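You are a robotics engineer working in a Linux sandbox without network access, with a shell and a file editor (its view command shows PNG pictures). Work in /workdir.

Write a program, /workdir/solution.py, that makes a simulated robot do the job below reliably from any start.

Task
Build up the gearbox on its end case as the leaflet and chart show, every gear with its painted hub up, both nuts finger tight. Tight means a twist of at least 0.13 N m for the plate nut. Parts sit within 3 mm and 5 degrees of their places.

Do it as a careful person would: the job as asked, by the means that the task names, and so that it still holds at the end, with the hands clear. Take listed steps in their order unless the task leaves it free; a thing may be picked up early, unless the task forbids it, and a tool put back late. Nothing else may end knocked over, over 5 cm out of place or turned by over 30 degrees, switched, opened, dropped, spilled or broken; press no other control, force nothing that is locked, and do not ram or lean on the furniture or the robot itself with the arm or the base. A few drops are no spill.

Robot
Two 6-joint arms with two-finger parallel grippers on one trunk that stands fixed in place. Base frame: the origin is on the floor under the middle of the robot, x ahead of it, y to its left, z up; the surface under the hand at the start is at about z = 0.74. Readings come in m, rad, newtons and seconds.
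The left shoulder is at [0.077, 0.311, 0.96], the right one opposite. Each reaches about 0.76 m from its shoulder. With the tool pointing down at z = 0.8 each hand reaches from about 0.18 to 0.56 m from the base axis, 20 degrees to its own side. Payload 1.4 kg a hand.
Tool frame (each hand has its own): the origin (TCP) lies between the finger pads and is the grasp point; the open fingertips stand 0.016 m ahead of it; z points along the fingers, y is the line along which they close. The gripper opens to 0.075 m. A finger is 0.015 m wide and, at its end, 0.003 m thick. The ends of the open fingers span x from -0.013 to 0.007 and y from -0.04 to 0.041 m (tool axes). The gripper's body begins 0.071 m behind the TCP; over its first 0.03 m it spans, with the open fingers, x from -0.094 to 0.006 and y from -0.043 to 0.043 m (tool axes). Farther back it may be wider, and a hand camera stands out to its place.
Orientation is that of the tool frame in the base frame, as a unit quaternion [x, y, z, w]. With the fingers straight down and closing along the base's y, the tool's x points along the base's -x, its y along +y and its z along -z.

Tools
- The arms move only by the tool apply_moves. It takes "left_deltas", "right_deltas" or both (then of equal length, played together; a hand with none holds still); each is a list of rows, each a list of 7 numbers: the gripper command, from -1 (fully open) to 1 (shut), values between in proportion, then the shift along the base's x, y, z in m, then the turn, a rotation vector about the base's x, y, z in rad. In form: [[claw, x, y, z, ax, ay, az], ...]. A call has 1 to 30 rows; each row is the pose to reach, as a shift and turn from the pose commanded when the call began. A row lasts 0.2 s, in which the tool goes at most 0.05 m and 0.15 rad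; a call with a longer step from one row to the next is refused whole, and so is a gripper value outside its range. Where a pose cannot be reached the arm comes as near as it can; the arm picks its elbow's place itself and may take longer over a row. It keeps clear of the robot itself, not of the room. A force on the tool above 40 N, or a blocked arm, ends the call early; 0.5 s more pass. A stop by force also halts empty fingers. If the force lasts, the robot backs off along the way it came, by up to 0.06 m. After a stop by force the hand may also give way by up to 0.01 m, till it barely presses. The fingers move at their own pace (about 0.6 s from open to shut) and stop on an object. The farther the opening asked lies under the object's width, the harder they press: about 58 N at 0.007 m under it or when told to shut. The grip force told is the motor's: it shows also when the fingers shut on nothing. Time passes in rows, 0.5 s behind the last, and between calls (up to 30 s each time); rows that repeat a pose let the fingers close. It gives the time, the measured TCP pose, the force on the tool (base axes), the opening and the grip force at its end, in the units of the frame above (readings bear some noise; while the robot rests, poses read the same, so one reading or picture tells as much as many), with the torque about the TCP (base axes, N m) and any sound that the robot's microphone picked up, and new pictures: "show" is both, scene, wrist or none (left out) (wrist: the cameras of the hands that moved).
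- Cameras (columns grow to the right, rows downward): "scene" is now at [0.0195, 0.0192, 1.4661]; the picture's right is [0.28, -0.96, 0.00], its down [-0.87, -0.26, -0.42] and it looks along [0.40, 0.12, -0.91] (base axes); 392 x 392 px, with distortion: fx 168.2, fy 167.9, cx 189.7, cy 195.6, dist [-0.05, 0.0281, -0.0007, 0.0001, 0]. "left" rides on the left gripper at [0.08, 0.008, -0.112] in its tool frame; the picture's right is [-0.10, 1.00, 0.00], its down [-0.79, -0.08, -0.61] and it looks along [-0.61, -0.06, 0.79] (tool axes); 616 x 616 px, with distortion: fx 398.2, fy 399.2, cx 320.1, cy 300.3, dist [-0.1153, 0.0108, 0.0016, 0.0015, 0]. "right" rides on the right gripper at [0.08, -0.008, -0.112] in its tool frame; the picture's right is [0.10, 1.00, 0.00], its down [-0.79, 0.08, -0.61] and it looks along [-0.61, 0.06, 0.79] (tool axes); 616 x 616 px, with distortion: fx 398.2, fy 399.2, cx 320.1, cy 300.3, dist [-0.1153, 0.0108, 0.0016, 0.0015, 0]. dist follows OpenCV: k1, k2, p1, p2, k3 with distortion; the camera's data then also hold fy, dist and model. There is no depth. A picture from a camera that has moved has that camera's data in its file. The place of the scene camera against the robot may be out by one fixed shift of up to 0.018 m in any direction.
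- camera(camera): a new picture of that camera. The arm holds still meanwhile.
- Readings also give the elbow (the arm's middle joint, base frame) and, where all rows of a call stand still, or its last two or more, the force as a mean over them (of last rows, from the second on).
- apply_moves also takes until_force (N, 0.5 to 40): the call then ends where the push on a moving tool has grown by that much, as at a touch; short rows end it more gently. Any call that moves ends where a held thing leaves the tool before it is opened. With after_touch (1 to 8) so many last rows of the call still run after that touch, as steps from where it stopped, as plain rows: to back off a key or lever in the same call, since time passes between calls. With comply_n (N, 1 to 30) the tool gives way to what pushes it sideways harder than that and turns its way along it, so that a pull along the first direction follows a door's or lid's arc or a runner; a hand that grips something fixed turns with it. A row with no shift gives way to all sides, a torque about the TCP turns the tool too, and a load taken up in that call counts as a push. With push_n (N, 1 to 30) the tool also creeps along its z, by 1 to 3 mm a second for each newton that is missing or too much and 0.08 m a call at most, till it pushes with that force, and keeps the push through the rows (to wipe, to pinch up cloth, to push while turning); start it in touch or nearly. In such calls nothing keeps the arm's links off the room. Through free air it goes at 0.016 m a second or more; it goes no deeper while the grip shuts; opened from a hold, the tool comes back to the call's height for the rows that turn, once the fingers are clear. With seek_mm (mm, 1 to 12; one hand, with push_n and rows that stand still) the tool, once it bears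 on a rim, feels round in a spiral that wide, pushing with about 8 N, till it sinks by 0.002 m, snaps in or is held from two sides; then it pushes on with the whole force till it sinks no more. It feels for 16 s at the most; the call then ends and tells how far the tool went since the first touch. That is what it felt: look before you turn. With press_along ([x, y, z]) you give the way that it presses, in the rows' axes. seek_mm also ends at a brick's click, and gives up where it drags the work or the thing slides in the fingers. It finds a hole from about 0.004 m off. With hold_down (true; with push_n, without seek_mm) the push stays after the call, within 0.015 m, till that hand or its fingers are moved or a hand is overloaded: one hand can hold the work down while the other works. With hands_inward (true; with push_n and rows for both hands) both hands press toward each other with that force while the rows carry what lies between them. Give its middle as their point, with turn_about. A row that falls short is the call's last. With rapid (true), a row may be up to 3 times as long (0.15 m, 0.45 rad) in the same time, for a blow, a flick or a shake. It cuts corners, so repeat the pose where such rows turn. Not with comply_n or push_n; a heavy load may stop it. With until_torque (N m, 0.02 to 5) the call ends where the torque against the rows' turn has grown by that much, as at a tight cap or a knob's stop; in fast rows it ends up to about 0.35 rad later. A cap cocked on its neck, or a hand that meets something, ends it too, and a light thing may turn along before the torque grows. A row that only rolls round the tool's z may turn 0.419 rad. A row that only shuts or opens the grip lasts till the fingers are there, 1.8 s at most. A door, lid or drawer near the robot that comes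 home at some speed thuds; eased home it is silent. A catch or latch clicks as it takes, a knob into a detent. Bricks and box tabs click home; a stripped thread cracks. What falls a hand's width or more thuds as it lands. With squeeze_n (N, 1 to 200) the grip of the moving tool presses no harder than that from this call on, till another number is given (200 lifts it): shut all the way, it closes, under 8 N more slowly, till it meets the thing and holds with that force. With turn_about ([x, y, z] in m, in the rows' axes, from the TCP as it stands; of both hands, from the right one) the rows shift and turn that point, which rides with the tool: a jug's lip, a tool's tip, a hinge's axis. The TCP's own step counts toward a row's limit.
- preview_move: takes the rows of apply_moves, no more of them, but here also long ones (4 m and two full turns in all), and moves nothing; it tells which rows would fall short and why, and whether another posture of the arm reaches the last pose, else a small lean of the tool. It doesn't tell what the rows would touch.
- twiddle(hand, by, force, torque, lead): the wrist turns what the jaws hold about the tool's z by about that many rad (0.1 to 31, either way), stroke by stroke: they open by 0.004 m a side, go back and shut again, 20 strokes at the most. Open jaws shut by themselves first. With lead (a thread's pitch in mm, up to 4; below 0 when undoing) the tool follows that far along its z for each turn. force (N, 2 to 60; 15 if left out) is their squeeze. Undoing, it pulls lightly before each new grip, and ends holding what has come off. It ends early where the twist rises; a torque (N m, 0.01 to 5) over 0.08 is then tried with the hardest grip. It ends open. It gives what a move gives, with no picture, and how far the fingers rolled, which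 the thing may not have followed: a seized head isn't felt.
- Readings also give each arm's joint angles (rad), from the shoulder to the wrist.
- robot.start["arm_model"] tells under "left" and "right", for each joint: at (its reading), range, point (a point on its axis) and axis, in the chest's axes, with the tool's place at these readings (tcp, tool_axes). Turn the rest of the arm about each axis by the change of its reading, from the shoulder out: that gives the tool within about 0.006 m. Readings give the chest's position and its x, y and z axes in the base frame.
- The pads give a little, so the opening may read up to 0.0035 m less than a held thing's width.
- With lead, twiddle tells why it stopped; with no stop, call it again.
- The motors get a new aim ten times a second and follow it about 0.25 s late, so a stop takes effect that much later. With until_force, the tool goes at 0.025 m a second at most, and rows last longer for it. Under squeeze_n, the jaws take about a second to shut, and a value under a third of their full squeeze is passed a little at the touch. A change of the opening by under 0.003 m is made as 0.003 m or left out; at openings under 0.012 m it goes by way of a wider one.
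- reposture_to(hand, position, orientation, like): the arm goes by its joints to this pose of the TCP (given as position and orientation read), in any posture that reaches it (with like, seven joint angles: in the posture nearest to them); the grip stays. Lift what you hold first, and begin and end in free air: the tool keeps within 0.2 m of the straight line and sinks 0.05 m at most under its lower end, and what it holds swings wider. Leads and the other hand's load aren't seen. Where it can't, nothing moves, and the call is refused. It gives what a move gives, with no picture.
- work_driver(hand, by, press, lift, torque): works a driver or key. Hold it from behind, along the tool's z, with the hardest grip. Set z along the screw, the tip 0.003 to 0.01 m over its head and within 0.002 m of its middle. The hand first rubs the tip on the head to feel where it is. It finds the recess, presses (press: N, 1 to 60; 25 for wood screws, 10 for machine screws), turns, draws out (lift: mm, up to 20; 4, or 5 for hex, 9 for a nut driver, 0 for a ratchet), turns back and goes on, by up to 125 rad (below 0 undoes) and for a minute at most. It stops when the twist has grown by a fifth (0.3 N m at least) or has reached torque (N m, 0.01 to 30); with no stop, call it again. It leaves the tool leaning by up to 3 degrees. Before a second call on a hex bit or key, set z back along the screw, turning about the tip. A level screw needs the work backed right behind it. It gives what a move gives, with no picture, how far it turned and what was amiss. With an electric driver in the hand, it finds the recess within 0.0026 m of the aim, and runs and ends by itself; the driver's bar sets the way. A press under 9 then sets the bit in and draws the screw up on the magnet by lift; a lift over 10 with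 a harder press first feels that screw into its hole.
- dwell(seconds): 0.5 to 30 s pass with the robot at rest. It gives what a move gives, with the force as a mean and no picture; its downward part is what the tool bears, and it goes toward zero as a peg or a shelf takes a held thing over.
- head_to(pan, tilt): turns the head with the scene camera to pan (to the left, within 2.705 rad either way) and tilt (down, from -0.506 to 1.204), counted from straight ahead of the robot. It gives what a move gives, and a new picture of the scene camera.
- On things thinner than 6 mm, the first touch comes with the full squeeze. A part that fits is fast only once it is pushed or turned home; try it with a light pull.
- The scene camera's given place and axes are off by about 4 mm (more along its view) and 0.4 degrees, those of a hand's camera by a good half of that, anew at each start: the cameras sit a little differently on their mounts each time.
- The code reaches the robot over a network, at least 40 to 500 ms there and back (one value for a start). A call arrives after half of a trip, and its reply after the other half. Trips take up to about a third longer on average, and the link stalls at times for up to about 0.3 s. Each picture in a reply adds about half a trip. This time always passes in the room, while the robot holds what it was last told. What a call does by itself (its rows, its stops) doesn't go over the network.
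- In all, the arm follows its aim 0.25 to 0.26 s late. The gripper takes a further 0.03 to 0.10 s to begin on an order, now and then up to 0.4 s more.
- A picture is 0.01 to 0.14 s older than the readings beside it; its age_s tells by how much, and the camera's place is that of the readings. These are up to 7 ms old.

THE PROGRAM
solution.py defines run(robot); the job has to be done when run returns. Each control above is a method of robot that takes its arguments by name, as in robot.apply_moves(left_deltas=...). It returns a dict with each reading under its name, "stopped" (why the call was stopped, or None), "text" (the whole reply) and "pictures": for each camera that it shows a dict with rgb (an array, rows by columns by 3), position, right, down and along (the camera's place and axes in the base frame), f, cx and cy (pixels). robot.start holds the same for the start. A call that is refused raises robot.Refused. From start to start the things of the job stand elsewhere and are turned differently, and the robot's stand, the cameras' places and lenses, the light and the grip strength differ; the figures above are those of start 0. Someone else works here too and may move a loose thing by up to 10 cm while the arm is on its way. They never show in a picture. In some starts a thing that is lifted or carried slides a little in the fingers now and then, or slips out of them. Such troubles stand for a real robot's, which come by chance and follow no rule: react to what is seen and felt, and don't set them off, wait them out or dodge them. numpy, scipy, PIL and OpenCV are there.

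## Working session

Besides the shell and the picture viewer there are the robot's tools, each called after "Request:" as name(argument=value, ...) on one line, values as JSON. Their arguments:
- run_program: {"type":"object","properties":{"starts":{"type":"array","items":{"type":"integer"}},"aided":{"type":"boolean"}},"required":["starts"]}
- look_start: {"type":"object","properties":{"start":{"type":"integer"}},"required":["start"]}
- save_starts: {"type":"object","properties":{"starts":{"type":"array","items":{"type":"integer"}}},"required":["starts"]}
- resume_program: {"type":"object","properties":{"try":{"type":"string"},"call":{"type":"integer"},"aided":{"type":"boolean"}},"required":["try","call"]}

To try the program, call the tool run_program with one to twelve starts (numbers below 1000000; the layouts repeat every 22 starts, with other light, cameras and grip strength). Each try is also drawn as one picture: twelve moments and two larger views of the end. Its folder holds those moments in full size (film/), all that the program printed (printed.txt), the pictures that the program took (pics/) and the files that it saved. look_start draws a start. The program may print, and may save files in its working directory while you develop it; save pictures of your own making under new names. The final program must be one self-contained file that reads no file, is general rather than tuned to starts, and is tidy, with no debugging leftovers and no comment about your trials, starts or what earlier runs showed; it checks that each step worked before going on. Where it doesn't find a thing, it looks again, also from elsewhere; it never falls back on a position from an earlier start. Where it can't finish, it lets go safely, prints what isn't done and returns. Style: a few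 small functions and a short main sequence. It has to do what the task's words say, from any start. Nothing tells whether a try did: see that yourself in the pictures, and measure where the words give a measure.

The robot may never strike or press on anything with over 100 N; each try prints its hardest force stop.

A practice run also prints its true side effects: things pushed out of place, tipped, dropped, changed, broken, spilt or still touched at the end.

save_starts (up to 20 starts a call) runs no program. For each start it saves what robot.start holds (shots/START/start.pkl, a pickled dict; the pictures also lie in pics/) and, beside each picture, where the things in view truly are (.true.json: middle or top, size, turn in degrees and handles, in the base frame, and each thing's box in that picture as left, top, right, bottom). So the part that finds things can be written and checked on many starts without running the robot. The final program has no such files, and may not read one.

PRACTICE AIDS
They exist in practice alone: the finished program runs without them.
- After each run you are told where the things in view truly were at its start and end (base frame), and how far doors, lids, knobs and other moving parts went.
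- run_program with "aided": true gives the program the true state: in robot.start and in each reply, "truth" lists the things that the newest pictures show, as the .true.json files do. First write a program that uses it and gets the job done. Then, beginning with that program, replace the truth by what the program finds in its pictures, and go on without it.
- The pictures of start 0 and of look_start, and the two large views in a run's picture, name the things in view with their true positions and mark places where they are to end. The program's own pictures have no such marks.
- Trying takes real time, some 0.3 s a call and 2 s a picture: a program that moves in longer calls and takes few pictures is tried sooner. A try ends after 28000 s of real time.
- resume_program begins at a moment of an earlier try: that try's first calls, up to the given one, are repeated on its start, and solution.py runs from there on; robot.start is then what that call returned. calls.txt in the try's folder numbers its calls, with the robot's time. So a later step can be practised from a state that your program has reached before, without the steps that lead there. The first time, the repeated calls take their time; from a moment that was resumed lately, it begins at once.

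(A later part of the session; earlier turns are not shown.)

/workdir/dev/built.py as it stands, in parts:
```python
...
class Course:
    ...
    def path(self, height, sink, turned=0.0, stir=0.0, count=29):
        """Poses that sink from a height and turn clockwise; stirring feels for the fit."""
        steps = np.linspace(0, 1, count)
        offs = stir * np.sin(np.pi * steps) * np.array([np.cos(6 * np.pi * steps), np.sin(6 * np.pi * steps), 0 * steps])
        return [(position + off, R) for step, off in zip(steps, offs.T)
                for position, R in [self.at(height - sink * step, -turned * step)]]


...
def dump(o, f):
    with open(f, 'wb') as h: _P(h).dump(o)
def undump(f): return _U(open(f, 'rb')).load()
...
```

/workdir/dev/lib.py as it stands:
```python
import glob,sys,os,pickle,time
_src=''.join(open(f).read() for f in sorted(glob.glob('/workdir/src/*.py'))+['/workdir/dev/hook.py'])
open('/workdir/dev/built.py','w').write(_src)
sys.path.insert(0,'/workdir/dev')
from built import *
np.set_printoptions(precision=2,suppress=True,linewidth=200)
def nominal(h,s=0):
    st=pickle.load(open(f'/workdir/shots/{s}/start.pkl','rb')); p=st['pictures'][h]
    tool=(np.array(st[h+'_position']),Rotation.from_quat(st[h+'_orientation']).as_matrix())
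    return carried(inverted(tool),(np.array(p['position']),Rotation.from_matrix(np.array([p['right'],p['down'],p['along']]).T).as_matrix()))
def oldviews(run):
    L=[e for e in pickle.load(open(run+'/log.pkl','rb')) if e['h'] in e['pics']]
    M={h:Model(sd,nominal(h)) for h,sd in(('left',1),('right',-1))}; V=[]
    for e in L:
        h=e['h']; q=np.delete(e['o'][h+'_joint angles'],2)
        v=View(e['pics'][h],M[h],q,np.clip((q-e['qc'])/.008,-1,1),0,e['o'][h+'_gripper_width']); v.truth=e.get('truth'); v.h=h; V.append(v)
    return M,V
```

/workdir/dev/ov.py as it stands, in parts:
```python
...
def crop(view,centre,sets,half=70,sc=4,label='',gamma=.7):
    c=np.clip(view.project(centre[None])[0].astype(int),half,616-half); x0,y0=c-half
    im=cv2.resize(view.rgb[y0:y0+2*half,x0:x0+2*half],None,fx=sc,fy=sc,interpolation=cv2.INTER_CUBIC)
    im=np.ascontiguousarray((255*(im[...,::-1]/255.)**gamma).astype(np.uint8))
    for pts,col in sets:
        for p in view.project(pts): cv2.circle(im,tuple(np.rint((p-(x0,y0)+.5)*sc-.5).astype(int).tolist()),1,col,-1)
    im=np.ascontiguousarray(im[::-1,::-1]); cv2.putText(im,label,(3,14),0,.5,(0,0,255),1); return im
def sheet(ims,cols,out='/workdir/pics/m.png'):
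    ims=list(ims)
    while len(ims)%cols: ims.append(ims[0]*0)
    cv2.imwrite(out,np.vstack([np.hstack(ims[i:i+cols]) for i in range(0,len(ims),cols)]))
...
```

Request:
run_program(starts=[0,3,6,9,15], aided=true)

```text
start 0: the program ran to its end; ended at 116 s after 35 calls; force stops 0; side effects: none; picture: runs/038_start0/film.png
truly, at the start (base frame, m): eighteen tooth gear middle [0.593, 0.49, 0.75], turned -88.0 degrees; forty tooth gear middle [0.469, 0.716, 0.75], turned -24.0 degrees; twenty-three tooth gear middle [0.406, 0.601, 0.75], turned -47.0 degrees; spacer sleeve middle [0.394, -0.055, 0.745], turned -145.0 degrees; synchro hub middle [0.575, -0.232, 0.745], turned -58.0 degrees; twenty-three tooth gear middle [0.26, 0.324, 0.75], turned 103.0 degrees; thirty-five tooth gear middle [0.306, 0.508, 0.75], turned 41.0 degrees; spacer sleeve middle [0.268, -0.258, 0.745], turned 68.0 degrees; spacer sleeve middle [0.394, -0.133, 0.745], turned 134.0 degrees; twenty-seven tooth gear middle [0.291, 0.631, 0.75], turned 57.0 degrees; thirty-one tooth gear middle [0.413, 0.49, 0.75], turned 100.0 degrees; spacer sleeve middle [0.258, 0.039, 0.745], turned 49.0 degrees; synchro hub middle [0.26, -0.166, 0.745], turned -34.0 degrees; thirty-one tooth gear middle [0.566, 0.388, 0.75], turned 22.0 degrees; twenty-seven tooth gear middle [0.436, 0.395, 0.75], turned 158.0 degrees; sealed bearing middle [0.361, -0.214, 0.746], turned -64.0 degrees
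truly, at the end (base frame, m): forty tooth gear middle [0.469, 0.716, 0.75], turned -24.0 degrees; twenty-three tooth gear middle [0.406, 0.601, 0.75], turned -47.0 degrees; spacer sleeve middle [0.394, -0.055, 0.745], turned -145.0 degrees; synchro hub middle [0.575, -0.232, 0.745], turned -58.0 degrees; twenty-three tooth gear middle [0.26, 0.324, 0.75], turned 103.0 degrees; thirty-five tooth gear middle [0.306, 0.508, 0.75], turned 41.0 degrees; spacer sleeve middle [0.268, -0.258, 0.745], turned 68.0 degrees; spacer sleeve middle [0.394, -0.133, 0.745], turned 134.0 degrees; twenty-seven tooth gear middle [0.291, 0.631, 0.75], turned 57.0 degrees; thirty-one tooth gear middle [0.413, 0.49, 0.75], turned 100.0 degrees; spacer sleeve middle [0.258, 0.039, 0.745], turned 49.0 degrees; synchro hub middle [0.26, -0.166, 0.745], turned -34.0 degrees; sealed bearing middle [0.361, -0.214, 0.746], turned -64.0 degrees; sealed bearing middle [0.483, -0.218, 0.746], turned -106.0 degrees; bearing plate middle [0.579, 0.145, 0.745], turned 82.0 degrees; plate nut middle [0.449, -0.05, 0.747], turned -127.0 degrees
  ! 25 ['heard: thud']
0 -20.0 [450.  25. 740.] [('0.90', array([423.3,  41.9])), ('0.78', array([622.9, -60.1])), ('0.53', array([ 286.4, -144.6])), ('0.85', array([422.7,  43. ]))]
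  w 0.0

start 3: the program ran to its end; ended at 273 s after 94 calls; force stops 0; side effects: gb nut1 is still touched; picture: runs/038_start3/film.png
truly, at the start (base frame, m): eighteen tooth gear middle [0.677, 0.279, 0.75], turned -100.0 degrees; forty tooth gear middle [0.609, 0.517, 0.75], turned 58.0 degrees; twenty-three tooth gear middle [0.499, 0.561, 0.75], turned -61.0 degrees; spacer sleeve middle [0.496, -0.074, 0.745], turned 110.0 degrees; synchro hub middle [0.531, -0.258, 0.745], turned -105.0 degrees; twenty-three tooth gear middle [0.434, 0.281, 0.75], turned -118.0 degrees; thirty-five tooth gear middle [0.401, 0.377, 0.75], turned 33.0 degrees; spacer sleeve middle [0.356, -0.102, 0.745], turned 82.0 degrees; spacer sleeve middle [0.358, 0.043, 0.745], turned 150.0 degrees; twenty-seven tooth gear middle [0.384, 0.479, 0.75], turned 57.0 degrees; thirty-one tooth gear middle [0.558, 0.402, 0.75], turned 116.0 degrees; spacer sleeve middle [0.355, -0.383, 0.745], turned 8.0 degrees; synchro hub middle [0.529, -0.37, 0.745], turned -134.0 degrees; thirty-one tooth gear middle [0.692, 0.157, 0.75], turned -165.0 degrees; twenty-seven tooth gear middle [0.569, 0.303, 0.75], turned 174.0 degrees; sealed bearing middle [0.381, -0.226, 0.746], turned -178.0 degrees
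truly, at the end (base frame, m): eighteen tooth gear middle [0.677, 0.279, 0.75], turned -100.0 degrees; forty tooth gear middle [0.609, 0.517, 0.75], turned 58.0 degrees; twenty-three tooth gear middle [0.499, 0.561, 0.75], turned -61.0 degrees; spacer sleeve middle [0.496, -0.074, 0.745], turned 110.0 degrees; synchro hub middle [0.531, -0.258, 0.745], turned -105.0 degrees; twenty-three tooth gear middle [0.434, 0.281, 0.75], turned -118.0 degrees; thirty-five tooth gear middle [0.401, 0.377, 0.75], turned 33.0 degrees; twenty-seven tooth gear middle [0.384, 0.479, 0.75], turned 57.0 degrees; thirty-one tooth gear middle [0.558, 0.402, 0.75], turned 116.0 degrees; spacer sleeve middle [0.355, -0.383, 0.745], turned 8.0 degrees; synchro hub middle [0.529, -0.37, 0.745], turned -134.0 degrees; thirty-one tooth gear middle [0.692, 0.157, 0.75], turned -165.0 degrees; twenty-seven tooth gear middle [0.569, 0.303, 0.75], turned 174.0 degrees; sealed bearing middle [0.381, -0.226, 0.746], turned -178.0 degrees; sealed bearing middle [0.673, -0.309, 0.746], turned 79.0 degrees; bearing plate middle [0.624, -0.087, 0.745], turned 53.0 degrees
  ! 25 ['heard: thud']
0 -20.0 [ 450. -175.  740.] [('0.80', array([ 603.2, -229.9])), ('0.63', array([ 514.9, -155.1])), ('0.39', array([ 364.4, -356.9])), ('0.65', array([ 514.9, -155.2]))]
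  w 0.016
  ! 36 ['heard: thud']
1 25.0 [375. -25. 740.] [('0.66', array([ 515.3, -155.7])), ('0.64', array([382.5, -19.4])), ('0.37', array([573. ,   0.7])), ('0.73', array([ 514.8, -155.2]))]
  w 0.016
  ! 48 ['heard: thud']
2 0.0 [ 450. -125.  740.] [('0.65', array([ 412.8, -147.2])), ('0.62', array([ 515.2, -155.2])), ('0.39', array([ 509.4, -245.6])), ('0.82', array([ 412. , -147.8]))]
  w 0.016
  ! 60 ['heard: thud']
3 55.0 [ 450. -150.  740.] [('0.63', array([ 515. , -155.1])), ('0.52', array([ 542.2, -104.1])), ('0.38', array([ 509.4, -245.6])), ('0.66', array([ 514.9, -155.3]))]
  w 0.0218
  ! 72 ['heard: thud']
4 25.0 [ 425. -100.  740.] [('0.80', array([ 421.2, -111.5])), ('0.59', array([ 542.4, -104.5])), ('0.41', array([ 507.5, -355.9])), ('0.28', array([ 413.9, -116.3]))]
  w 0.0183
5 -10.0 [ 475. -125.  740.] [('0.60', array([ 517.6, -112.7])), ('0.38', array([ 542.3, -103.8])), ('0.37', array([ 360.6, -357. ])), ('0.58', array([ 517.3, -113.2]))]
  w 0.0218

start 6: the program ran to its end; ended at 183 s after 58 calls; force stops 0; side effects: none; picture: runs/038_start6/film.png
truly, at the start (base frame, m): eighteen tooth gear middle [0.442, 0.552, 0.75], turned 156.0 degrees; forty tooth gear middle [0.282, 0.72, 0.75], turned -113.0 degrees; twenty-three tooth gear middle [0.357, 0.512, 0.75], turned 105.0 degrees; spacer sleeve middle [0.55, 0.098, 0.745], turned 18.0 degrees; synchro hub middle [0.567, -0.283, 0.745], turned -80.0 degrees; twenty-three tooth gear middle [0.272, 0.348, 0.75], turned 20.0 degrees; thirty-five tooth gear middle [0.255, 0.498, 0.75], turned -69.0 degrees; spacer sleeve middle [0.303, -0.096, 0.745], turned 84.0 degrees; spacer sleeve middle [0.259, -0.168, 0.745], turned 173.0 degrees; twenty-seven tooth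 gear middle [0.322, 0.613, 0.75], turned 100.0 degrees; thirty-one tooth gear middle [0.53, 0.396, 0.75], turned 64.0 degrees; spacer sleeve middle [0.612, -0.127, 0.745], turned -158.0 degrees; synchro hub middle [0.492, -0.094, 0.745], turned 109.0 degrees; thirty-one tooth gear middle [0.56, 0.174, 0.75], turned 21.0 degrees; twenty-seven tooth gear middle [0.421, 0.43, 0.75], turned 133.0 degrees; sealed bearing middle [0.481, -0.174, 0.746], turned -3.0 degrees
truly, at the end (base frame, m): eighteen tooth gear middle [0.442, 0.552, 0.75], turned 156.0 degrees; forty tooth gear middle [0.282, 0.72, 0.75], turned -113.0 degrees; twenty-three tooth gear middle [0.357, 0.512, 0.75], turned 105.0 degrees; spacer sleeve middle [0.55, 0.098, 0.745], turned 18.0 degrees; synchro hub middle [0.567, -0.283, 0.745], turned -80.0 degrees; thirty-five tooth gear middle [0.255, 0.498, 0.75], turned -69.0 degrees; spacer sleeve middle [0.303, -0.096, 0.745], turned 84.0 degrees; spacer sleeve middle [0.259, -0.168, 0.745], turned 173.0 degrees; twenty-seven tooth gear middle [0.322, 0.613, 0.75], turned 100.0 degrees; spacer sleeve middle [0.612, -0.127, 0.745], turned -158.0 degrees; synchro hub middle [0.492, -0.094, 0.745], turned 109.0 degrees; thirty-one tooth gear middle [0.56, 0.174, 0.75], turned 21.0 degrees; twenty-seven tooth gear middle [0.421, 0.43, 0.75], turned 133.0 degrees; sealed bearing middle [0.481, -0.174, 0.746], turned -3.0 degrees; sealed bearing middle [0.572, -0.194, 0.746], turned -7.0 degrees; bearing plate middle [0.335, 0.038, 0.745], turned 171.0 degrees
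  ! 25 ['heard: thud']
0 -20.0 [375. -50. 740.] [('0.75', array([355. , -34.2])), ('0.66', array([561.2,  49.3])), ('0.53', array([ 549.8, -259.8])), ('0.46', array([355. , -31.4]))]
  w 0.0214
  ! 37 ['heard: thud']
1 25.0 [ 400. -100.  740.] [('0.76', array([ 394.8, -112.4])), ('0.67', array([560.9,  49.3])), ('0.51', array([ 550. , -260.3])), ('0.38', array([ 393.9, -108.4]))]
  w 0.0228
  ! 49 ['heard: thud']
2 0.0 [375. -50. 740.] [('0.65', array([559.4,  48.1])), ('0.52', array([ 552.3, -255. ])), ('0.46', array([ 579.5, -246.3])), ('0.29', array([395.6,  -8.5]))]
  w 0.0

start 9: the program ran to its end; ended at 282 s after 94 calls; force stops 0; side effects: none; picture: runs/038_start9/film.png
truly, at the start (base frame, m): eighteen tooth gear middle [0.688, 0.424, 0.75], turned -87.0 degrees; forty tooth gear middle [0.62, 0.515, 0.75], turned 107.0 degrees; twenty-three tooth gear middle [0.488, 0.517, 0.75], turned 113.0 degrees; spacer sleeve middle [0.502, -0.068, 0.745], turned -82.0 degrees; synchro hub middle [0.651, -0.283, 0.745], turned 39.0 degrees; twenty-three tooth gear middle [0.378, 0.297, 0.75], turned 25.0 degrees; thirty-five tooth gear middle [0.415, 0.394, 0.75], turned 166.0 degrees; spacer sleeve middle [0.569, -0.231, 0.745], turned -140.0 degrees; spacer sleeve middle [0.347, -0.185, 0.745], turned -106.0 degrees; twenty-seven tooth gear middle [0.412, 0.55, 0.75], turned 89.0 degrees; thirty-one tooth gear middle [0.635, 0.342, 0.75], turned 73.0 degrees; spacer sleeve middle [0.4, -0.423, 0.745], turned 67.0 degrees; synchro hub middle [0.463, -0.307, 0.745], turned 111.0 degrees; thirty-one tooth gear middle [0.647, 0.18, 0.75], turned -163.0 degrees; twenty-seven tooth gear middle [0.54, 0.341, 0.75], turned 172.0 degrees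; sealed bearing middle [0.367, 0.082, 0.746], turned 42.0 degrees
truly, at the end (base frame, m): eighteen tooth gear middle [0.688, 0.424, 0.75], turned -87.0 degrees; forty tooth gear middle [0.62, 0.515, 0.75], turned 107.0 degrees; twenty-three tooth gear middle [0.488, 0.517, 0.75], turned 113.0 degrees; spacer sleeve middle [0.502, -0.069, 0.745], turned -83.0 degrees; synchro hub middle [0.651, -0.283, 0.745], turned 39.0 degrees; twenty-three tooth gear middle [0.378, 0.297, 0.75], turned 25.0 degrees; thirty-five tooth gear middle [0.415, 0.394, 0.75], turned 166.0 degrees; spacer sleeve middle [0.347, -0.185, 0.745], turned -106.0 degrees; twenty-seven tooth gear middle [0.412, 0.55, 0.75], turned 89.0 degrees; thirty-one tooth gear middle [0.635, 0.342, 0.75], turned 73.0 degrees; synchro hub middle [0.463, -0.307, 0.745], turned 111.0 degrees; thirty-one tooth gear middle [0.647, 0.18, 0.75], turned -163.0 degrees; twenty-seven tooth gear middle [0.54, 0.341, 0.75], turned 172.0 degrees; sealed bearing middle [0.367, 0.082, 0.746], turned 42.0 degrees; bearing plate middle [0.645, -0.058, 0.745], turned -108.0 degrees; plate nut middle [0.363, -0.296, 0.747], turned -19.0 degrees
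  ! 26 ['heard: thud']
0 -20.0 [425. -75. 740.] [('0.56', array([404.5, -74.2])), ('0.39', array([ 342. , -296.9])), ('0.38', array([350.7,  58.2])), ('0.49', array([404.1, -74.9]))]
  w 0.0216
  ! 38 ['heard: thud']
1 25.0 [ 400. -100.  740.] [('0.76', array([414.7, -85.8])), ('0.42', array([ 345.6, -293.2])), ('0.38', array([ 578.2, -159.3])), ('0.10', array([ 612.7, -274. ]))]
  w 0.0126
  ! 50 ['heard: thud']
2 0.0 [ 400. -100.  740.] [('0.63', array([ 429.9, -190.3])), ('0.47', array([ 345.6, -293.2])), ('0.38', array([350.7,  58.2])), ('0.70', array([ 428.6, -190.5]))]
  w 0.0184
  ! 62 ['heard: thud']
3 55.0 [375. -75. 740.] [('0.58', array([516.2, -39. ])), ('0.53', array([ 345.7, -293.2])), ('0.38', array([ 576.9, -156.3])), ('0.15', array([507.1, -46.7]))]
  w 0.023
  ! 72 ['heard: thud']
4 25.0 [ 450. -125.  740.] [('0.86', array([378.7, -87. ])), ('0.54', array([ 345.7, -293.2])), ('0.39', array([369.3,  59.4])), ('0.17', array([ 376.8, -413.3]))]
  w 0.0184
  ! 84 ['heard: thud']
5 -10.0 [375. -75. 740.] [('0.60', array([361.1, -51.2])), ('0.37', array([ 345.7, -293.2])), ('0.37', array([350.7,  58.2])), ('0.12', array([ 610.8, -275.6]))]
  w 0.0

start 15: the program ran to its end; ended at 113 s after 34 calls; force stops 0; side effects: none; picture: runs/038_start15/film.png
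truly, at the start (base frame, m): eighteen tooth gear middle [0.548, 0.486, 0.75], turned 29.0 degrees; forty tooth gear middle [0.526, 0.64, 0.75], turned 20.0 degrees; twenty-three tooth gear middle [0.4, 0.579, 0.75], turned -46.0 degrees; spacer sleeve middle [0.239, 0.19, 0.745], turned 25.0 degrees; synchro hub middle [0.418, -0.247, 0.745], turned 81.0 degrees; twenty-three tooth gear middle [0.271, 0.315, 0.75], turned 145.0 degrees; thirty-five tooth gear middle [0.305, 0.519, 0.75], turned 150.0 degrees; spacer sleeve middle [0.618, -0.051, 0.745], turned -52.0 degrees; spacer sleeve middle [0.355, -0.177, 0.745], turned -161.0 degrees; twenty-seven tooth gear middle [0.288, 0.657, 0.75], turned -101.0 degrees; thirty-one tooth gear middle [0.421, 0.489, 0.75], turned 106.0 degrees; synchro hub middle [0.559, 0.158, 0.745], turned -73.0 degrees; thirty-one tooth gear middle [0.52, 0.262, 0.75], turned -131.0 degrees; twenty-seven tooth gear middle [0.468, 0.383, 0.75], turned -106.0 degrees; sealed bearing middle [0.291, -0.253, 0.746], turned -45.0 degrees; sealed bearing middle [0.54, 0.079, 0.746], turned 121.0 degrees
truly, at the end (base frame, m): eighteen tooth gear middle [0.548, 0.486, 0.75], turned 29.0 degrees; forty tooth gear middle [0.526, 0.64, 0.75], turned 20.0 degrees; twenty-three tooth gear middle [0.4, 0.579, 0.75], turned -46.0 degrees; spacer sleeve middle [0.239, 0.19, 0.745], turned 25.0 degrees; synchro hub middle [0.418, -0.247, 0.745], turned 81.0 degrees; twenty-three tooth gear middle [0.271, 0.315, 0.75], turned 145.0 degrees; thirty-five tooth gear middle [0.305, 0.519, 0.75], turned 150.0 degrees; spacer sleeve middle [0.618, -0.051, 0.745], turned -52.0 degrees; twenty-seven tooth gear middle [0.288, 0.657, 0.75], turned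 -101.0 degrees; thirty-one tooth gear middle [0.421, 0.489, 0.75], turned 106.0 degrees; synchro hub middle [0.559, 0.158, 0.745], turned -73.0 degrees; thirty-one tooth gear middle [0.52, 0.262, 0.75], turned -131.0 degrees; twenty-seven tooth gear middle [0.468, 0.383, 0.75], turned -106.0 degrees; sealed bearing middle [0.291, -0.253, 0.746], turned -45.0 degrees; sealed bearing middle [0.54, 0.079, 0.746], turned 121.0 degrees; bearing plate middle [0.444, 0.005, 0.745], turned 0.0 degrees
  ! 25 ['heard: thud']
0 -20.0 [ 375. -100.  740.] [('0.81', array([ 534.4, -144.3])), ('0.67', array([419.2, -66.5])), ('0.46', array([522.8, 143.8])), ('0.69', array([417.9, -67.4]))]
  w 0.0
```

```bash
cd /workdir && cat > dev/t45.py <<'EOF'
import sys; sys.path.insert(0,'/workdir/dev')
from ov import *
import glob
D=[]
for f in sorted(glob.glob('runs/038_*/k*_drop.pkl')):
    views,close,at,t,bench=undump(f); D+=[(f[14:16]+f[-13:-9],v,at) for v in close]
dump(D,'dev/drops.pkl')
sheet([crop(v,np.r_[at,.748],[],half=50,sc=2,label='%d '%i+n,gamma=1) for i,(n,v,at) in enumerate(D)],8)
EOF
python dev/t45.py
```

```text
(no output)
```

View /workdir/pics/m.png

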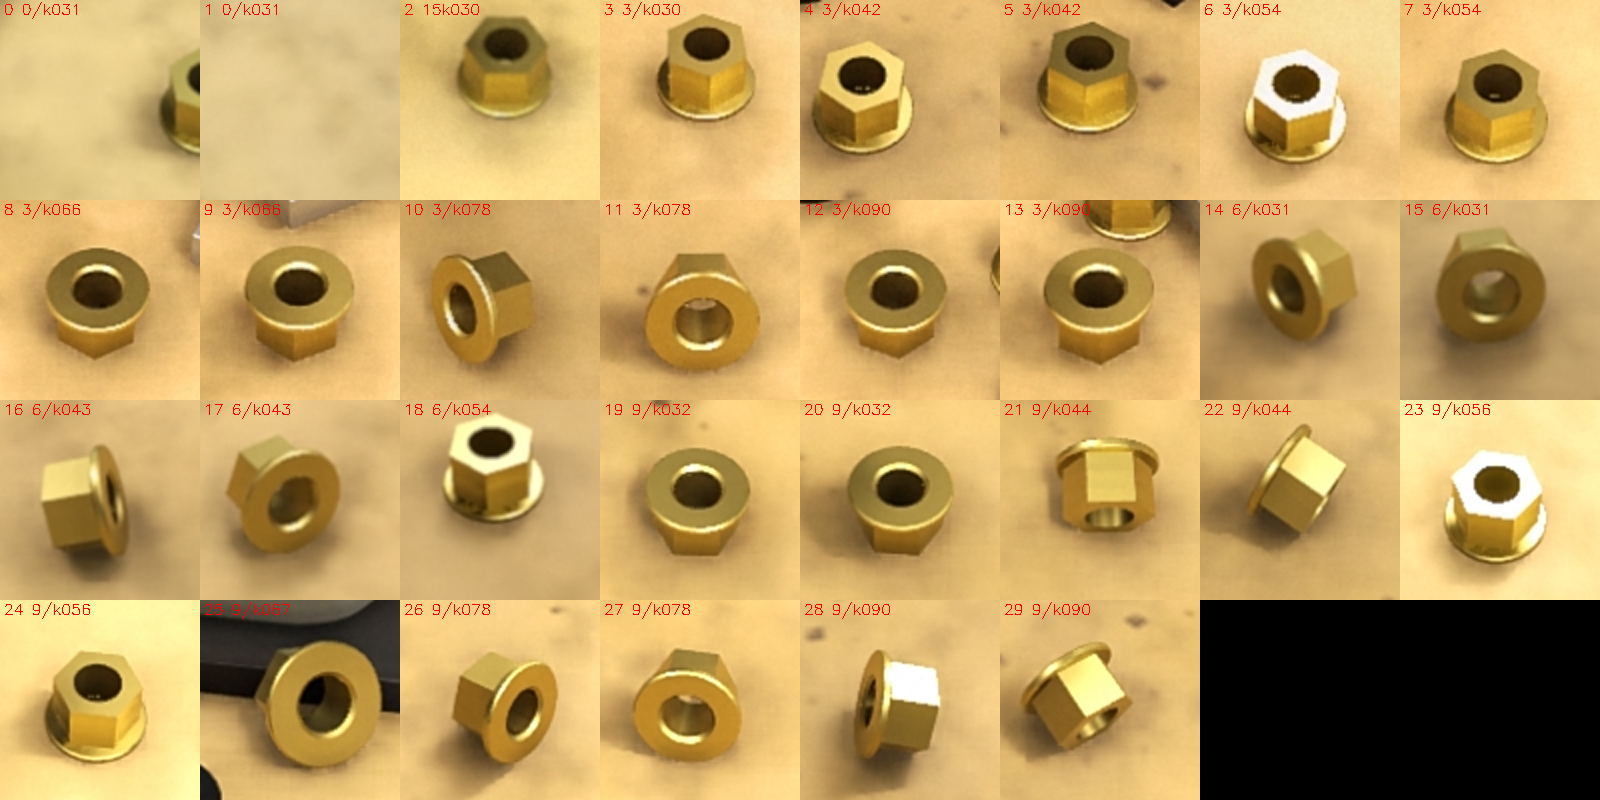

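```bash
cd /workdir && wc -l src/*.py && cat src/a_base.py src/b_model.py src/c_view.py
```

```text
  143 src/a_base.py
   66 src/b_model.py
  263 src/c_view.py
  337 src/d_find.py
  157 src/e_arm.py
  140 src/f_plan.py
  156 src/g_bench.py
  180 src/h_work.py
  264 src/i_build.py
 1706 total
"""Builds the gearbox on its end case, level by level, with two soft arms and their hand cameras."""
from collections import Counter, namedtuple
from contextlib import suppress
from dataclasses import dataclass, replace
from itertools import combinations, islice, product

import cv2
import numpy as np
from scipy.linalg import block_diag
from scipy.spatial.distance import cdist
from scipy.spatial.transform import Rotation

MM = 0.001
BENCH = 0.74
UP = np.array([0.0, 0.0, 1.0])


class Trouble(Exception):
    """A step went wrong, and may be tried anew."""


class Stuck(Exception):
    """The job cannot go on."""


# ---------------------------------------------------------------- geometry

def rot_x(a):
    c, s = np.cos(a), np.sin(a)
    return np.array([[1, 0, 0], [0, c, -s], [0, s, c]])


def rot_y(a):
    c, s = np.cos(a), np.sin(a)
    return np.array([[c, 0, s], [0, 1, 0], [-s, 0, c]])


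def rot_z(a):
    c, s = np.cos(a), np.sin(a)
    return np.array([[c, -s, 0], [s, c, 0], [0, 0, 1]])


def turn(vector):
    return cv2.Rodrigues(np.array(vector, float))[0]


def turn_between(R, R0):
    return Rotation.from_matrix(R @ R0.T).as_rotvec()


def shifted(pose, by):
    return pose[0] + by[:3], turn(by[3:]) @ pose[1]


def raised(pose, by):
    return pose[0] + UP * by, pose[1]


def difference(pose, pose0):
    return np.r_[pose[0] - pose0[0], turn_between(pose[1], pose0[1])]


def carried(pose, inner):
    """The pose `inner`, given in the frame of `pose`, in the frame that `pose` is given in."""
    return pose[0] + pose[1] @ inner[0], pose[1] @ inner[1]


def inverted(pose):
    return -pose[1].T @ pose[0], pose[1].T


def placed(pose, points):
    return points @ pose[1].T + pose[0]


def facing(yaw, lean):
    """Tool axes with the jaws level: fingers down, leaning by `lean` toward the heading `yaw`."""
    return rot_z(yaw) @ rot_y(np.pi - lean)


def spread(*axes):
    """All combinations of the given coordinates, one to a row."""
    return np.stack(np.meshgrid(*axes, indexing="ij"), -1).reshape(-1, len(axes))


def length(vectors):
    return np.linalg.norm(vectors, axis=-1)


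def jacobian(f, x, step=1e-5):
    y = f(x)
    return y, np.column_stack([(f(x + d) - y) / step for d in np.eye(len(x)) * step])


# ---------------------------------------------------------------- the arm's linkage

Q_MIN = np.array([-2.55, -1.50, 0.42, -1.50, 0.25, -2.02])
Q_MAX = np.array([2.98, 2.02, 3.02, 1.50, 2.90, 2.02])
SHOULDER = np.array([0.06, 0.30, 0.96])
REACH_OUT, UPPER_ARM, FOREARM, WRIST = 0.02, 0.264, np.array([-0.06, 0, 0.245]), 0.074
HAND = np.array([0.044, 0, 0.1663])


def linkage(side, q):
    """Tool pose, and each joint's point and axis, at the joint angles q (side: 1 left, -1 right)."""
    R = rot_z(-side * q[0])
    points, axes = [SHOULDER * [1, side, 1]], [-side * UP]
    points.append(points[0] + R[:, 0] * REACH_OUT)
    for angle, link in zip(q[1:4], (UP * UPPER_ARM, FOREARM, UP * WRIST)):
        axes.append(R[:, 1])
        R = R @ rot_y(angle)
        points.append(points[-1] + R @ link)
    axes.append(-side * R[:, 0])
    R = R @ rot_x(-side * (q[4] - np.pi / 2)) @ rot_z(-side * q[5])
    return (points[-1] + R @ HAND, R), np.array(points + points[-1:]), np.array(axes + [-side * R[:, 2]])


def forward(side, q):
    return linkage(side, q)[0]


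def slack(q):
    """How far the joints are from the nearest end of their ranges."""
    return np.minimum(q - Q_MIN, Q_MAX - q).min()


def inverse(side, pose):
    """Joint angles for a tool pose; beyond the arm's length, those of the stretched arm."""
    w = pose[0] - pose[1] @ HAND - SHOULDER * [1, side, 1]
    swing = np.arctan2(w[1], w[0])
    M = rot_z(-swing) @ pose[1]
    dip, bend = np.arctan2(M[0, 2], M[2, 2]) % (2 * np.pi), np.arcsin(np.clip(-M[1, 2], -1, 1))
    N = (rot_y(dip) @ rot_x(bend)).T @ M
    r, h = np.hypot(w[0], w[1]) - REACH_OUT - WRIST * np.sin(dip), w[2] - WRIST * np.cos(dip)
    fore = np.linalg.norm(FOREARM)
    cosine = np.clip((r * r + h * h - UPPER_ARM ** 2 - fore ** 2) / (2 * UPPER_ARM * fore), -1, 0.99)
    fold = np.arccos(cosine)
    lift = np.arctan2(r, h) - np.arctan2(fore * np.sin(fold), UPPER_ARM + fore * cosine)
    elbow = fold - np.arctan2(FOREARM[0], FOREARM[2])
    return np.array([-side * swing, lift, elbow, dip - lift - elbow, np.pi / 2 - side * bend,
                     -side * np.arctan2(N[1, 0], N[0, 0])])


def twists(points, axes, at):
    """Shift of the point `at` and turn, per radian about each axis."""
    return np.r_[np.cross(axes, at - points).T, axes.T]


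class Model:
    """Where an arm's tool and camera truly are for given joint readings; learnt from the pictures."""

    ZERO, SAG, PLAY, BASE, PALM = (slice(a, a + 6) for a in range(0, 30, 6))
    DOUBT = np.r_[25, 10, 10, 50, 50, 50, 0.1, 1, 1, 6, 6, 0.1, 3, 1, 1, 2, 3, 2,
                  4, 4, 4, 12, 20, 0.1, 1, 1, 1, 4, 4, 4] * MM
    SCATTER = np.array([1.2, 0.7, 0.7, 1.5, 1.5, 1.8]) * MM

    def __init__(self, side, mount):
        self.side, self.mount, self.shoulder = side, mount, SHOULDER * [1, side, 1]
        self.values = np.zeros(30)
        self.doubt()

    def doubt(self):
        self.mean, self.weight, self.leftovers = np.zeros(30), np.diag(self.DOUBT ** -2.0), np.zeros((0, 12))

    def ends(self):
        """How the arm's foot and its palm sit, against the drawing."""
        foot = carried(shifted((self.shoulder, np.eye(3)), self.values[self.BASE]), (-self.shoulder, np.eye(3)))
        return foot, shifted((np.zeros(3), np.eye(3)), self.values[self.PALM])

    def torques(self, q, load):
        tool, points, axes = linkage(self.side, q)
        masses = np.array([0, 1.4, 1.0, 0.4, 0.4, 0.7, load])
        centres = np.array([points[0], points[1:3].mean(0), points[2:4].mean(0), points[3], points[4],
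                            points[4] + 0.07 * tool[1][:, 2], tool[0]])
        moments = [masses[j:] @ (centres[j:] - points[j]) for j in range(6)]
        return (axes * np.cross(moments, -9.8 * UP)).sum(1)

    def leftover(self, q):
        """What the model left unexplained in the latest pictures taken near this posture."""
        seen, extras = self.leftovers[:, :6], self.leftovers[:, 6:]
        near = 0.8 * np.exp(-np.sum((q - seen) ** 2, 1) / 0.25)
        return near * np.cumprod(1 - near) / (1 - near) @ extras

    def bend(self, q, play, load):
        v = self.values
        return v[self.ZERO] + v[self.SAG] * self.torques(q, load) + v[self.PLAY] * play

    def tool(self, q, play=0, load=0):
        foot, palm = self.ends()
        return carried(carried(foot, forward(self.side, q + self.bend(q, play, load) + self.leftover(q))), palm)

    def readings_for(self, pose, load=0):
        """The joint readings at which the tool truly has this pose."""
        foot, palm = self.ends()
        true = inverse(self.side, carried(carried(inverted(foot), pose), inverted(palm)))
        q = true - self.values[self.ZERO]
        return true - self.bend(q, 0, load) - self.leftover(q)

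    def camera(self, q, play, load, extra):
        """The camera's pose, and how it moves with each of the model's values."""
        foot, palm = self.ends()
        tool, points, axes = linkage(self.side, q + self.bend(q, play, load) + extra)
        tool, shifts = carried(carried(foot, tool), palm), np.eye(6)[:, :3]
        pose = carried(tool, self.mount)
        joints = twists(placed(foot, points), axes @ foot[1].T, pose[0])
        rigid = [np.c_[shifts @ R, twists(pivot, R.T, pose[0])] for pivot, R in ((self.shoulder, np.eye(3)), tool)]
        return pose, np.hstack([joints, joints * self.torques(q, load), joints * play] + rigid)


# ---------------------------------------------------------------- pictures

FINGER = np.array([[7, 0, 16], [7, 3, 16], [-4, 0, 16], [-4, 3, 16], [7, 0, -50], [7, 24, -50],
                   [-45, 0, -18], [-70, 0, -28], [-94, 0, -45], [-94, 22, -50]]) * MM
FINGERTIP = np.array([[5.1, 0.5, 15.7], [5.1, 2.8, 15.7], [-4.4, 0.3, 15.7], [6.6, 10, -15], [-30, 2, -5]]) * MM
FULL_OPENING, PALM_ROW = 0.075, 415
BENCH_TINT = np.array([1.0, 0.84, 0.53], np.float32)


def fingers(points, opening):
    """Points of one finger (across, outward, along) on both fingers, in the tool's frame."""
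    return [(points + [0, opening / 2, 0]) * [1, way, 1] for way in (-1, 1)]


class View:
    """A hand camera's picture with the camera's pose."""

    def __init__(self, picture, model, q, play, load, opening):
        self.rgb, self.model, self.state = picture["rgb"], model, (q, play, load)
        self.focal, self.centre = np.array([picture["f"], picture["fy"]]), np.array([picture["cx"], picture["cy"]])
        self.lens, self.extra = np.array(picture["dist"], float), model.leftover(q)
        self.update()
        self.clear = np.ones(self.rgb.shape[:2], np.uint8)
        for finger in fingers(FINGER, opening + (6 * MM if load else 0)):
            self.hide(placed(self.tool(), finger))
        self.clear[PALM_ROW:] = 0
        self.clear = cv2.erode(self.clear, np.ones((7, 7)), borderValue=0)
        self.white = self.find_white()

    def find_white(self):
        """How bright each channel is, judged by the bench top; red and green may be burnt out on most of it."""
        pixels = spread(np.arange(0, self.rgb.shape[1], 4), np.arange(0, PALM_ROW, 4))
        x, y, _ = self.on_bench(self.rays(pixels)).T
        rgb = self.rgb[pixels[:, 1], pixels[:, 0]][(abs(x - 0.5) < 0.25) & (abs(y - 0.17) < 0.52)] + 1.0
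        red, green, blue = rgb.T
        wood = rgb[(abs(green / red - 0.88) < 0.15) & (abs(blue / green - 0.64) < 0.12) & (red > 110)]
        if len(wood) < 120:
            return np.full(3, 215.0)
        dimmest = wood[wood[:, 0] <= max(250, np.percentile(wood[:, 0], 3))]
        return np.median(dimmest / dimmest[:, 2:], 0) * np.median(wood[:, 2]) / BENCH_TINT

    def update(self):
        self.pose, self.slopes = self.model.camera(*self.state, self.extra)

    def tool(self):
        return carried(self.pose, inverted(self.model.mount))

    def project(self, points):
        inner = (points - self.pose[0]) @ self.pose[1]
        x, y = np.clip(inner[:, :2] / np.maximum(inner[:, 2:], 1e-4), -1.3, 1.3).T
        (k1, k2, p1, p2), r2 = self.lens[:4], x * x + y * y
        scale = 1 + r2 * (k1 + k2 * r2) + 2 * p1 * y + 2 * p2 * x
        return np.c_[x * scale + p2 * r2, y * scale + p1 * r2] * self.focal + self.centre

    def rays(self, pixels):
        """Lines of sight in the camera's frame."""
        flat = ((pixels - self.centre) / self.focal).reshape(-1, 1, 2)
        flat = cv2.undistortPointsIter(flat, np.eye(3), self.lens, None, None, (3, 30, 1e-8))
        return np.c_[flat[:, 0], np.ones(len(flat))]

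    def on_bench(self, rays):
        way = rays @ self.pose[1].T
        return self.pose[0] + way * (self.pose[0][2] - BENCH) / np.maximum(-way[:, 2:], 1e-3)

    def sample(self, image, pixels):
        pixels = pixels.astype(np.float32)
        return cv2.remap(image, pixels[..., 0], pixels[..., 1], cv2.INTER_LINEAR)

    def hide(self, points):
        """Marks what lies behind a convex thing as not seen."""
        if ((points - self.pose[0]) @ self.pose[1][:, 2] > 0.02).all():
            cv2.fillConvexPoly(self.clear, cv2.convexHull(self.project(points).astype(np.int32)), 0)

    def sees(self, points):
        return self.sample(self.clear, self.project(points)[None])[0] > 0

    def colours(self):
        """The picture in even light; what is burnt out but not white is taken to be the bench top."""
        colours = cv2.transform(np.float32(self.rgb), np.diag(1 / self.white))
        burnt = (self.rgb[..., 0] > 250) & (self.rgb[..., 2] < 220)
        wood = colours[burnt, 2:] * BENCH_TINT / BENCH_TINT[2]
        colours[burnt] = np.maximum(colours[burnt], wood * (self.rgb[burnt] > 250))
        return colours

    def contrasts(self, paint):
        """The picture in which to look for edges: those of paint show best without light and shade."""
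        colours = cv2.transform(np.float32(self.rgb), np.diag(1 / self.white))
        return colours - colours.mean(2, keepdims=True) if paint else np.sqrt(colours)

    def footprint(self):
        """Corners of the box round the part of the bench that is seen well."""
        eye, last = self.pose[0], self.rgb.shape[1] - 1
        reach = self.on_bench(self.rays(spread(np.linspace(0, last, 9), np.linspace(0, PALM_ROW, 5))))[:, :2] - eye[:2]
        reach *= np.minimum(1, 2.1 * (eye[2] - BENCH) / length(reach))[:, None]
        return eye[:2] + reach.min(0), eye[:2] + reach.max(0)

    def from_above(self, corner, shape, cell, height=0.0):
        """The pixel under each cell of a level grid (rows along x, columns along y), worked out for every fourth."""
        x, y = (corner[k] + cell * np.arange(-2.5, shape[k] + 6, 4) for k in (0, 1))
        pixels = self.project(spread(x, y, [BENCH + height])).reshape(len(x), len(y), 2).astype(np.float32)
        return cv2.resize(pixels, None, fx=4, fy=4)[4:4 + shape[0], 4:4 + shape[1]]


def fingertip_shift(views):
    """How far the open fingertips lie from where the camera's given place puts them, in the tool's axes."""
    view, half = views[0], 16
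    dark = -np.percentile([v.rgb.mean(2) for v in views], 70, axis=0).astype(np.float32)
    tips, found = [], []
    for finger in fingers(FINGERTIP, FULL_OPENING):
        outline = view.project(placed(view.tool(), finger))
        drawn = np.zeros(np.array(dark.shape) * 4, np.float32)
        cv2.fillConvexPoly(drawn, cv2.convexHull(np.rint(outline * 4 + 1.5).astype(np.int32)), 1)
        drawn = cv2.GaussianBlur(cv2.resize(drawn, dark.shape[::-1], interpolation=cv2.INTER_AREA), (0, 0), 1.0)
        x, y = outline[0].astype(int)
        scores = cv2.matchTemplate(dark[y - 2 * half:y + 2 * half, x - 2 * half:x + 2 * half],
                                   drawn[y - half:y + half, x - half:x + half], cv2.TM_CCOEFF_NORMED)
        tips.append(finger[0])
        found.append(outline[0] + peak(scores)[0][::-1] - half)
    seen, slopes = jacobian(lambda d: view.project(placed(view.tool(), tips + d)).ravel(), np.zeros(3))
    return np.linalg.lstsq(slopes, np.ravel(found) - seen, rcond=None)[0]


def woodiness(colours):
    """From 0 to 1: how much a colour is like the bench top's, in light or shade."""
    r, g, b = cv2.split(np.log(colours / BENCH_TINT + 0.02))
    return np.exp(-sum(np.square(off * off) for off in ((r - g) / 0.16, (g - b - 0.02) / 0.22, (g + 0.1) / 0.55)))


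# ---------------------------------------------------------------- the map of the bench top's grain

class Grain:
    """The fine pattern of the bench top as one view shows it, on a level grid."""

    def __init__(self, view, cell):
        low, high = view.footprint()
        self.view, self.cell, self.first = view, cell, np.floor(low / cell).astype(int)
        pixels = view.from_above(self.first * cell, ((high - low) / cell).astype(int) + 2, cell)
        colours = view.sample(cv2.GaussianBlur(view.colours(), (0, 0), 0.7), pixels)
        bare = ((woodiness(colours) > 0.3) & (view.sample(view.clear, pixels) > 0)).astype(np.uint8)
        bare = cv2.morphologyEx(bare, cv2.MORPH_CLOSE, disc(2 * MM / cell))
        self.bare = cv2.erode(bare, disc(8 * MM / cell), borderValue=0)
        grey = np.log((colours[..., 1] + colours[..., 2]) / 2 + 0.02) * self.bare
        fine, coarse = (cv2.GaussianBlur(grey, (0, 0), s) / (cv2.GaussianBlur(np.float32(self.bare), (0, 0), s) + 1e-4)
                        for s in (1.0, 6.0))
        pattern = (fine - coarse) * self.bare
        self.image = pattern / (0.02 + cv2.GaussianBlur(pattern * pattern, (0, 0), 4.0) / 0.02)

    def window(self, image, first, size):
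        """A square of the grid, with zeros where it lies outside this view's part."""
        row, column = first - self.first
        shift = np.float32([[1, 0, -column], [0, 1, -row]])
        return cv2.warpAffine(image, shift, (size, size), flags=cv2.INTER_NEAREST)

    def rays(self, cells):
        return placed(inverted(self.view.pose), np.c_[cells * self.cell, np.full(len(cells), BENCH)])

    def match(self, other, within, size=40):
        """The places that both views show, as a list of none or one link."""
        reach, pairs = int(within / self.cell) + 1, []
        low = np.maximum(self.first, other.first - reach)
        high = np.minimum(self.first + self.bare.shape, other.first + other.bare.shape + reach) - size
        for first in spread(*(np.arange(a, b, size * 2 // 3) for a, b in zip(low, high))):
            if self.window(self.bare, first, size).mean() < 0.5 or other.window(other.bare, first, size).mean() < 0.4:
                continue
            scores = cv2.matchTemplate(other.window(other.image, first - reach, size + 2 * reach),
                                       self.window(self.image, first, size), cv2.TM_CCORR_NORMED)
            at, score = peak(scores)
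            if score > 0.45 and 0 < at.min() and at.max() < 2 * reach:
                pairs.append([first + (size - 1) / 2, first + (size - 1) / 2 + at - reach])
        if len(pairs) < 6:
            return []
        here, there = np.array(pairs).transpose(1, 0, 2)
        good = cv2.estimateAffine2D(here.copy(), there.copy(), ransacReprojThreshold=1.0 + reach / 20)[1].ravel() > 0
        return [(self.view, self.rays(here[good]), other.view, other.rays(there[good]))] if good.sum() >= 6 else []


def disc(radius):
    return cv2.getStructuringElement(cv2.MORPH_ELLIPSE, (2 * int(round(radius)) + 1,) * 2)


def peak(scores):
    """Row and column of the highest score, between cells, and that score."""
    at = np.array(np.unravel_index(np.argmax(scores), scores.shape))
    top, fine = scores[tuple(at)], at.astype(float)
    for axis, step in enumerate(np.eye(2, dtype=int)):
        if 0 < at[axis] < scores.shape[axis] - 1:
            before, after = scores[tuple(at - step)], scores[tuple(at + step)]
            fine[axis] += (before - after) / (2 * (before - 2 * top + after) - 1e-9)
    return fine, top


def bench_spots(view, rays):
    """Where rays meet the bench, how that moves with the camera's shift and turn, and how far off it is."""
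    spots = view.on_bench(rays)
    way = spots - view.pose[0]
    shift = np.eye(3)[:2] - way[:, :2, None] / way[:, 2, None, None] * UP
    return spots[:, :2], np.concatenate([shift, np.cross(way[:, None], shift)], 2), length(way)


def adjust(views, links, rounds, slack):
    """Fits the views' poses and their arms' models so that linked landmarks meet; other views stay put."""
    models = list({id(v.model): v.model for v in views}.values())
    owns = {id(m): np.arange(30) + 30 * k for k, m in enumerate(models)}
    owns.update({id(v): np.arange(6) + 30 * len(models) + 6 * k for k, v in enumerate(views)})
    prior = block_diag(*[m.weight for m in models], *[np.diag(Model.SCATTER ** -2.0)] * len(views))
    x = np.concatenate([m.values for m in models] + [v.extra for v in views])
    mean = np.concatenate([m.mean for m in models] + [np.zeros(6)] * len(views))
    for k in range(rounds):
        H, g = prior.copy(), prior @ (x - mean)
        for a, rays_a, b, rays_b in links:
            (spots_a, slopes_a, far_a), (spots_b, slopes_b, far_b) = bench_spots(a, rays_a), bench_spots(b, rays_b)
            miss, sigma = spots_a - spots_b, np.hypot(far_a, far_b) / 500 + 0.3 * MM
            weight = 1 / np.hypot(sigma, length(miss) / max(1.0, slack * 0.5 ** k))
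            D = np.concatenate([slopes_a, -slopes_b], 2)
            # Misses count in proportion to the cameras' height, or the whole map would shrink.
            D[:, :, [2, 8]] -= miss[:, :, None] / (a.pose[0][2] + b.pose[0][2] - 2 * BENCH)
            D = (D * weight[:, None, None]).reshape(-1, 12)
            chain = np.zeros((12, len(x)))
            for view, rows in ((a, chain[:6]), (b, chain[6:])):
                if id(view) in owns:
                    rows[:, owns[id(view.model)]], rows[:, owns[id(view)]] = view.slopes, view.slopes[:, :6]
            H += chain.T @ (D.T @ D) @ chain
            g += chain.T @ (D.T @ (miss * weight[:, None]).ravel())
        x = x - np.linalg.solve(H, g)
        for model in models:
            model.values = x[owns[id(model)]]
        for view in views:
            view.extra = x[owns[id(view)]]
            view.update()
    doubt = np.linalg.inv(H)
    for model in models:
        model.mean, model.weight = model.values, np.linalg.inv(doubt[np.ix_(owns[id(model)], owns[id(model)])])
    for view in views:
        view.model.leftovers = np.vstack([np.r_[view.state[0], view.extra], view.model.leftovers])


def calibrate(views):
    """Learns both arms' true poses from views that overlap; gives the views' grain, to be the map."""
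    models = list({id(v.model): v.model for v in views}.values())
    for model in models:
        model.mount = model.mount[0] - fingertip_shift([v for v in views if v.model is model]), model.mount[1]
    for cell, within in ((2.0, 60), (1.6, 12), (1.2, 4)):
        for view in views:
            view.update()
        pairs = combinations([Grain(view, cell * MM) for view in views], 2)
        links = [link for a, b in pairs for link in a.match(b, within * MM)]
        for model in models:
            model.doubt()
        adjust(views, links, 10, within)
    return [Grain(view, cell * MM) for view in views]


def locate(view, grains):
    """Refines a new view's pose, and with it the arm's model, against the map."""
    grain, size = Grain(view, grains[0].cell), 400
    first = grain.first + np.array(grain.bare.shape) // 2 - size // 2
    own = grain.window(grain.bare, first, size)
    best = sorted(grains, key=lambda g: np.count_nonzero(g.window(g.bare, first, size) & own))[-5:]
    links = [link for other in best for link in grain.match(other, 6 * MM)]
    adjust([view], links, 6, 6)
    return sum(len(link[1]) for link in links)
```

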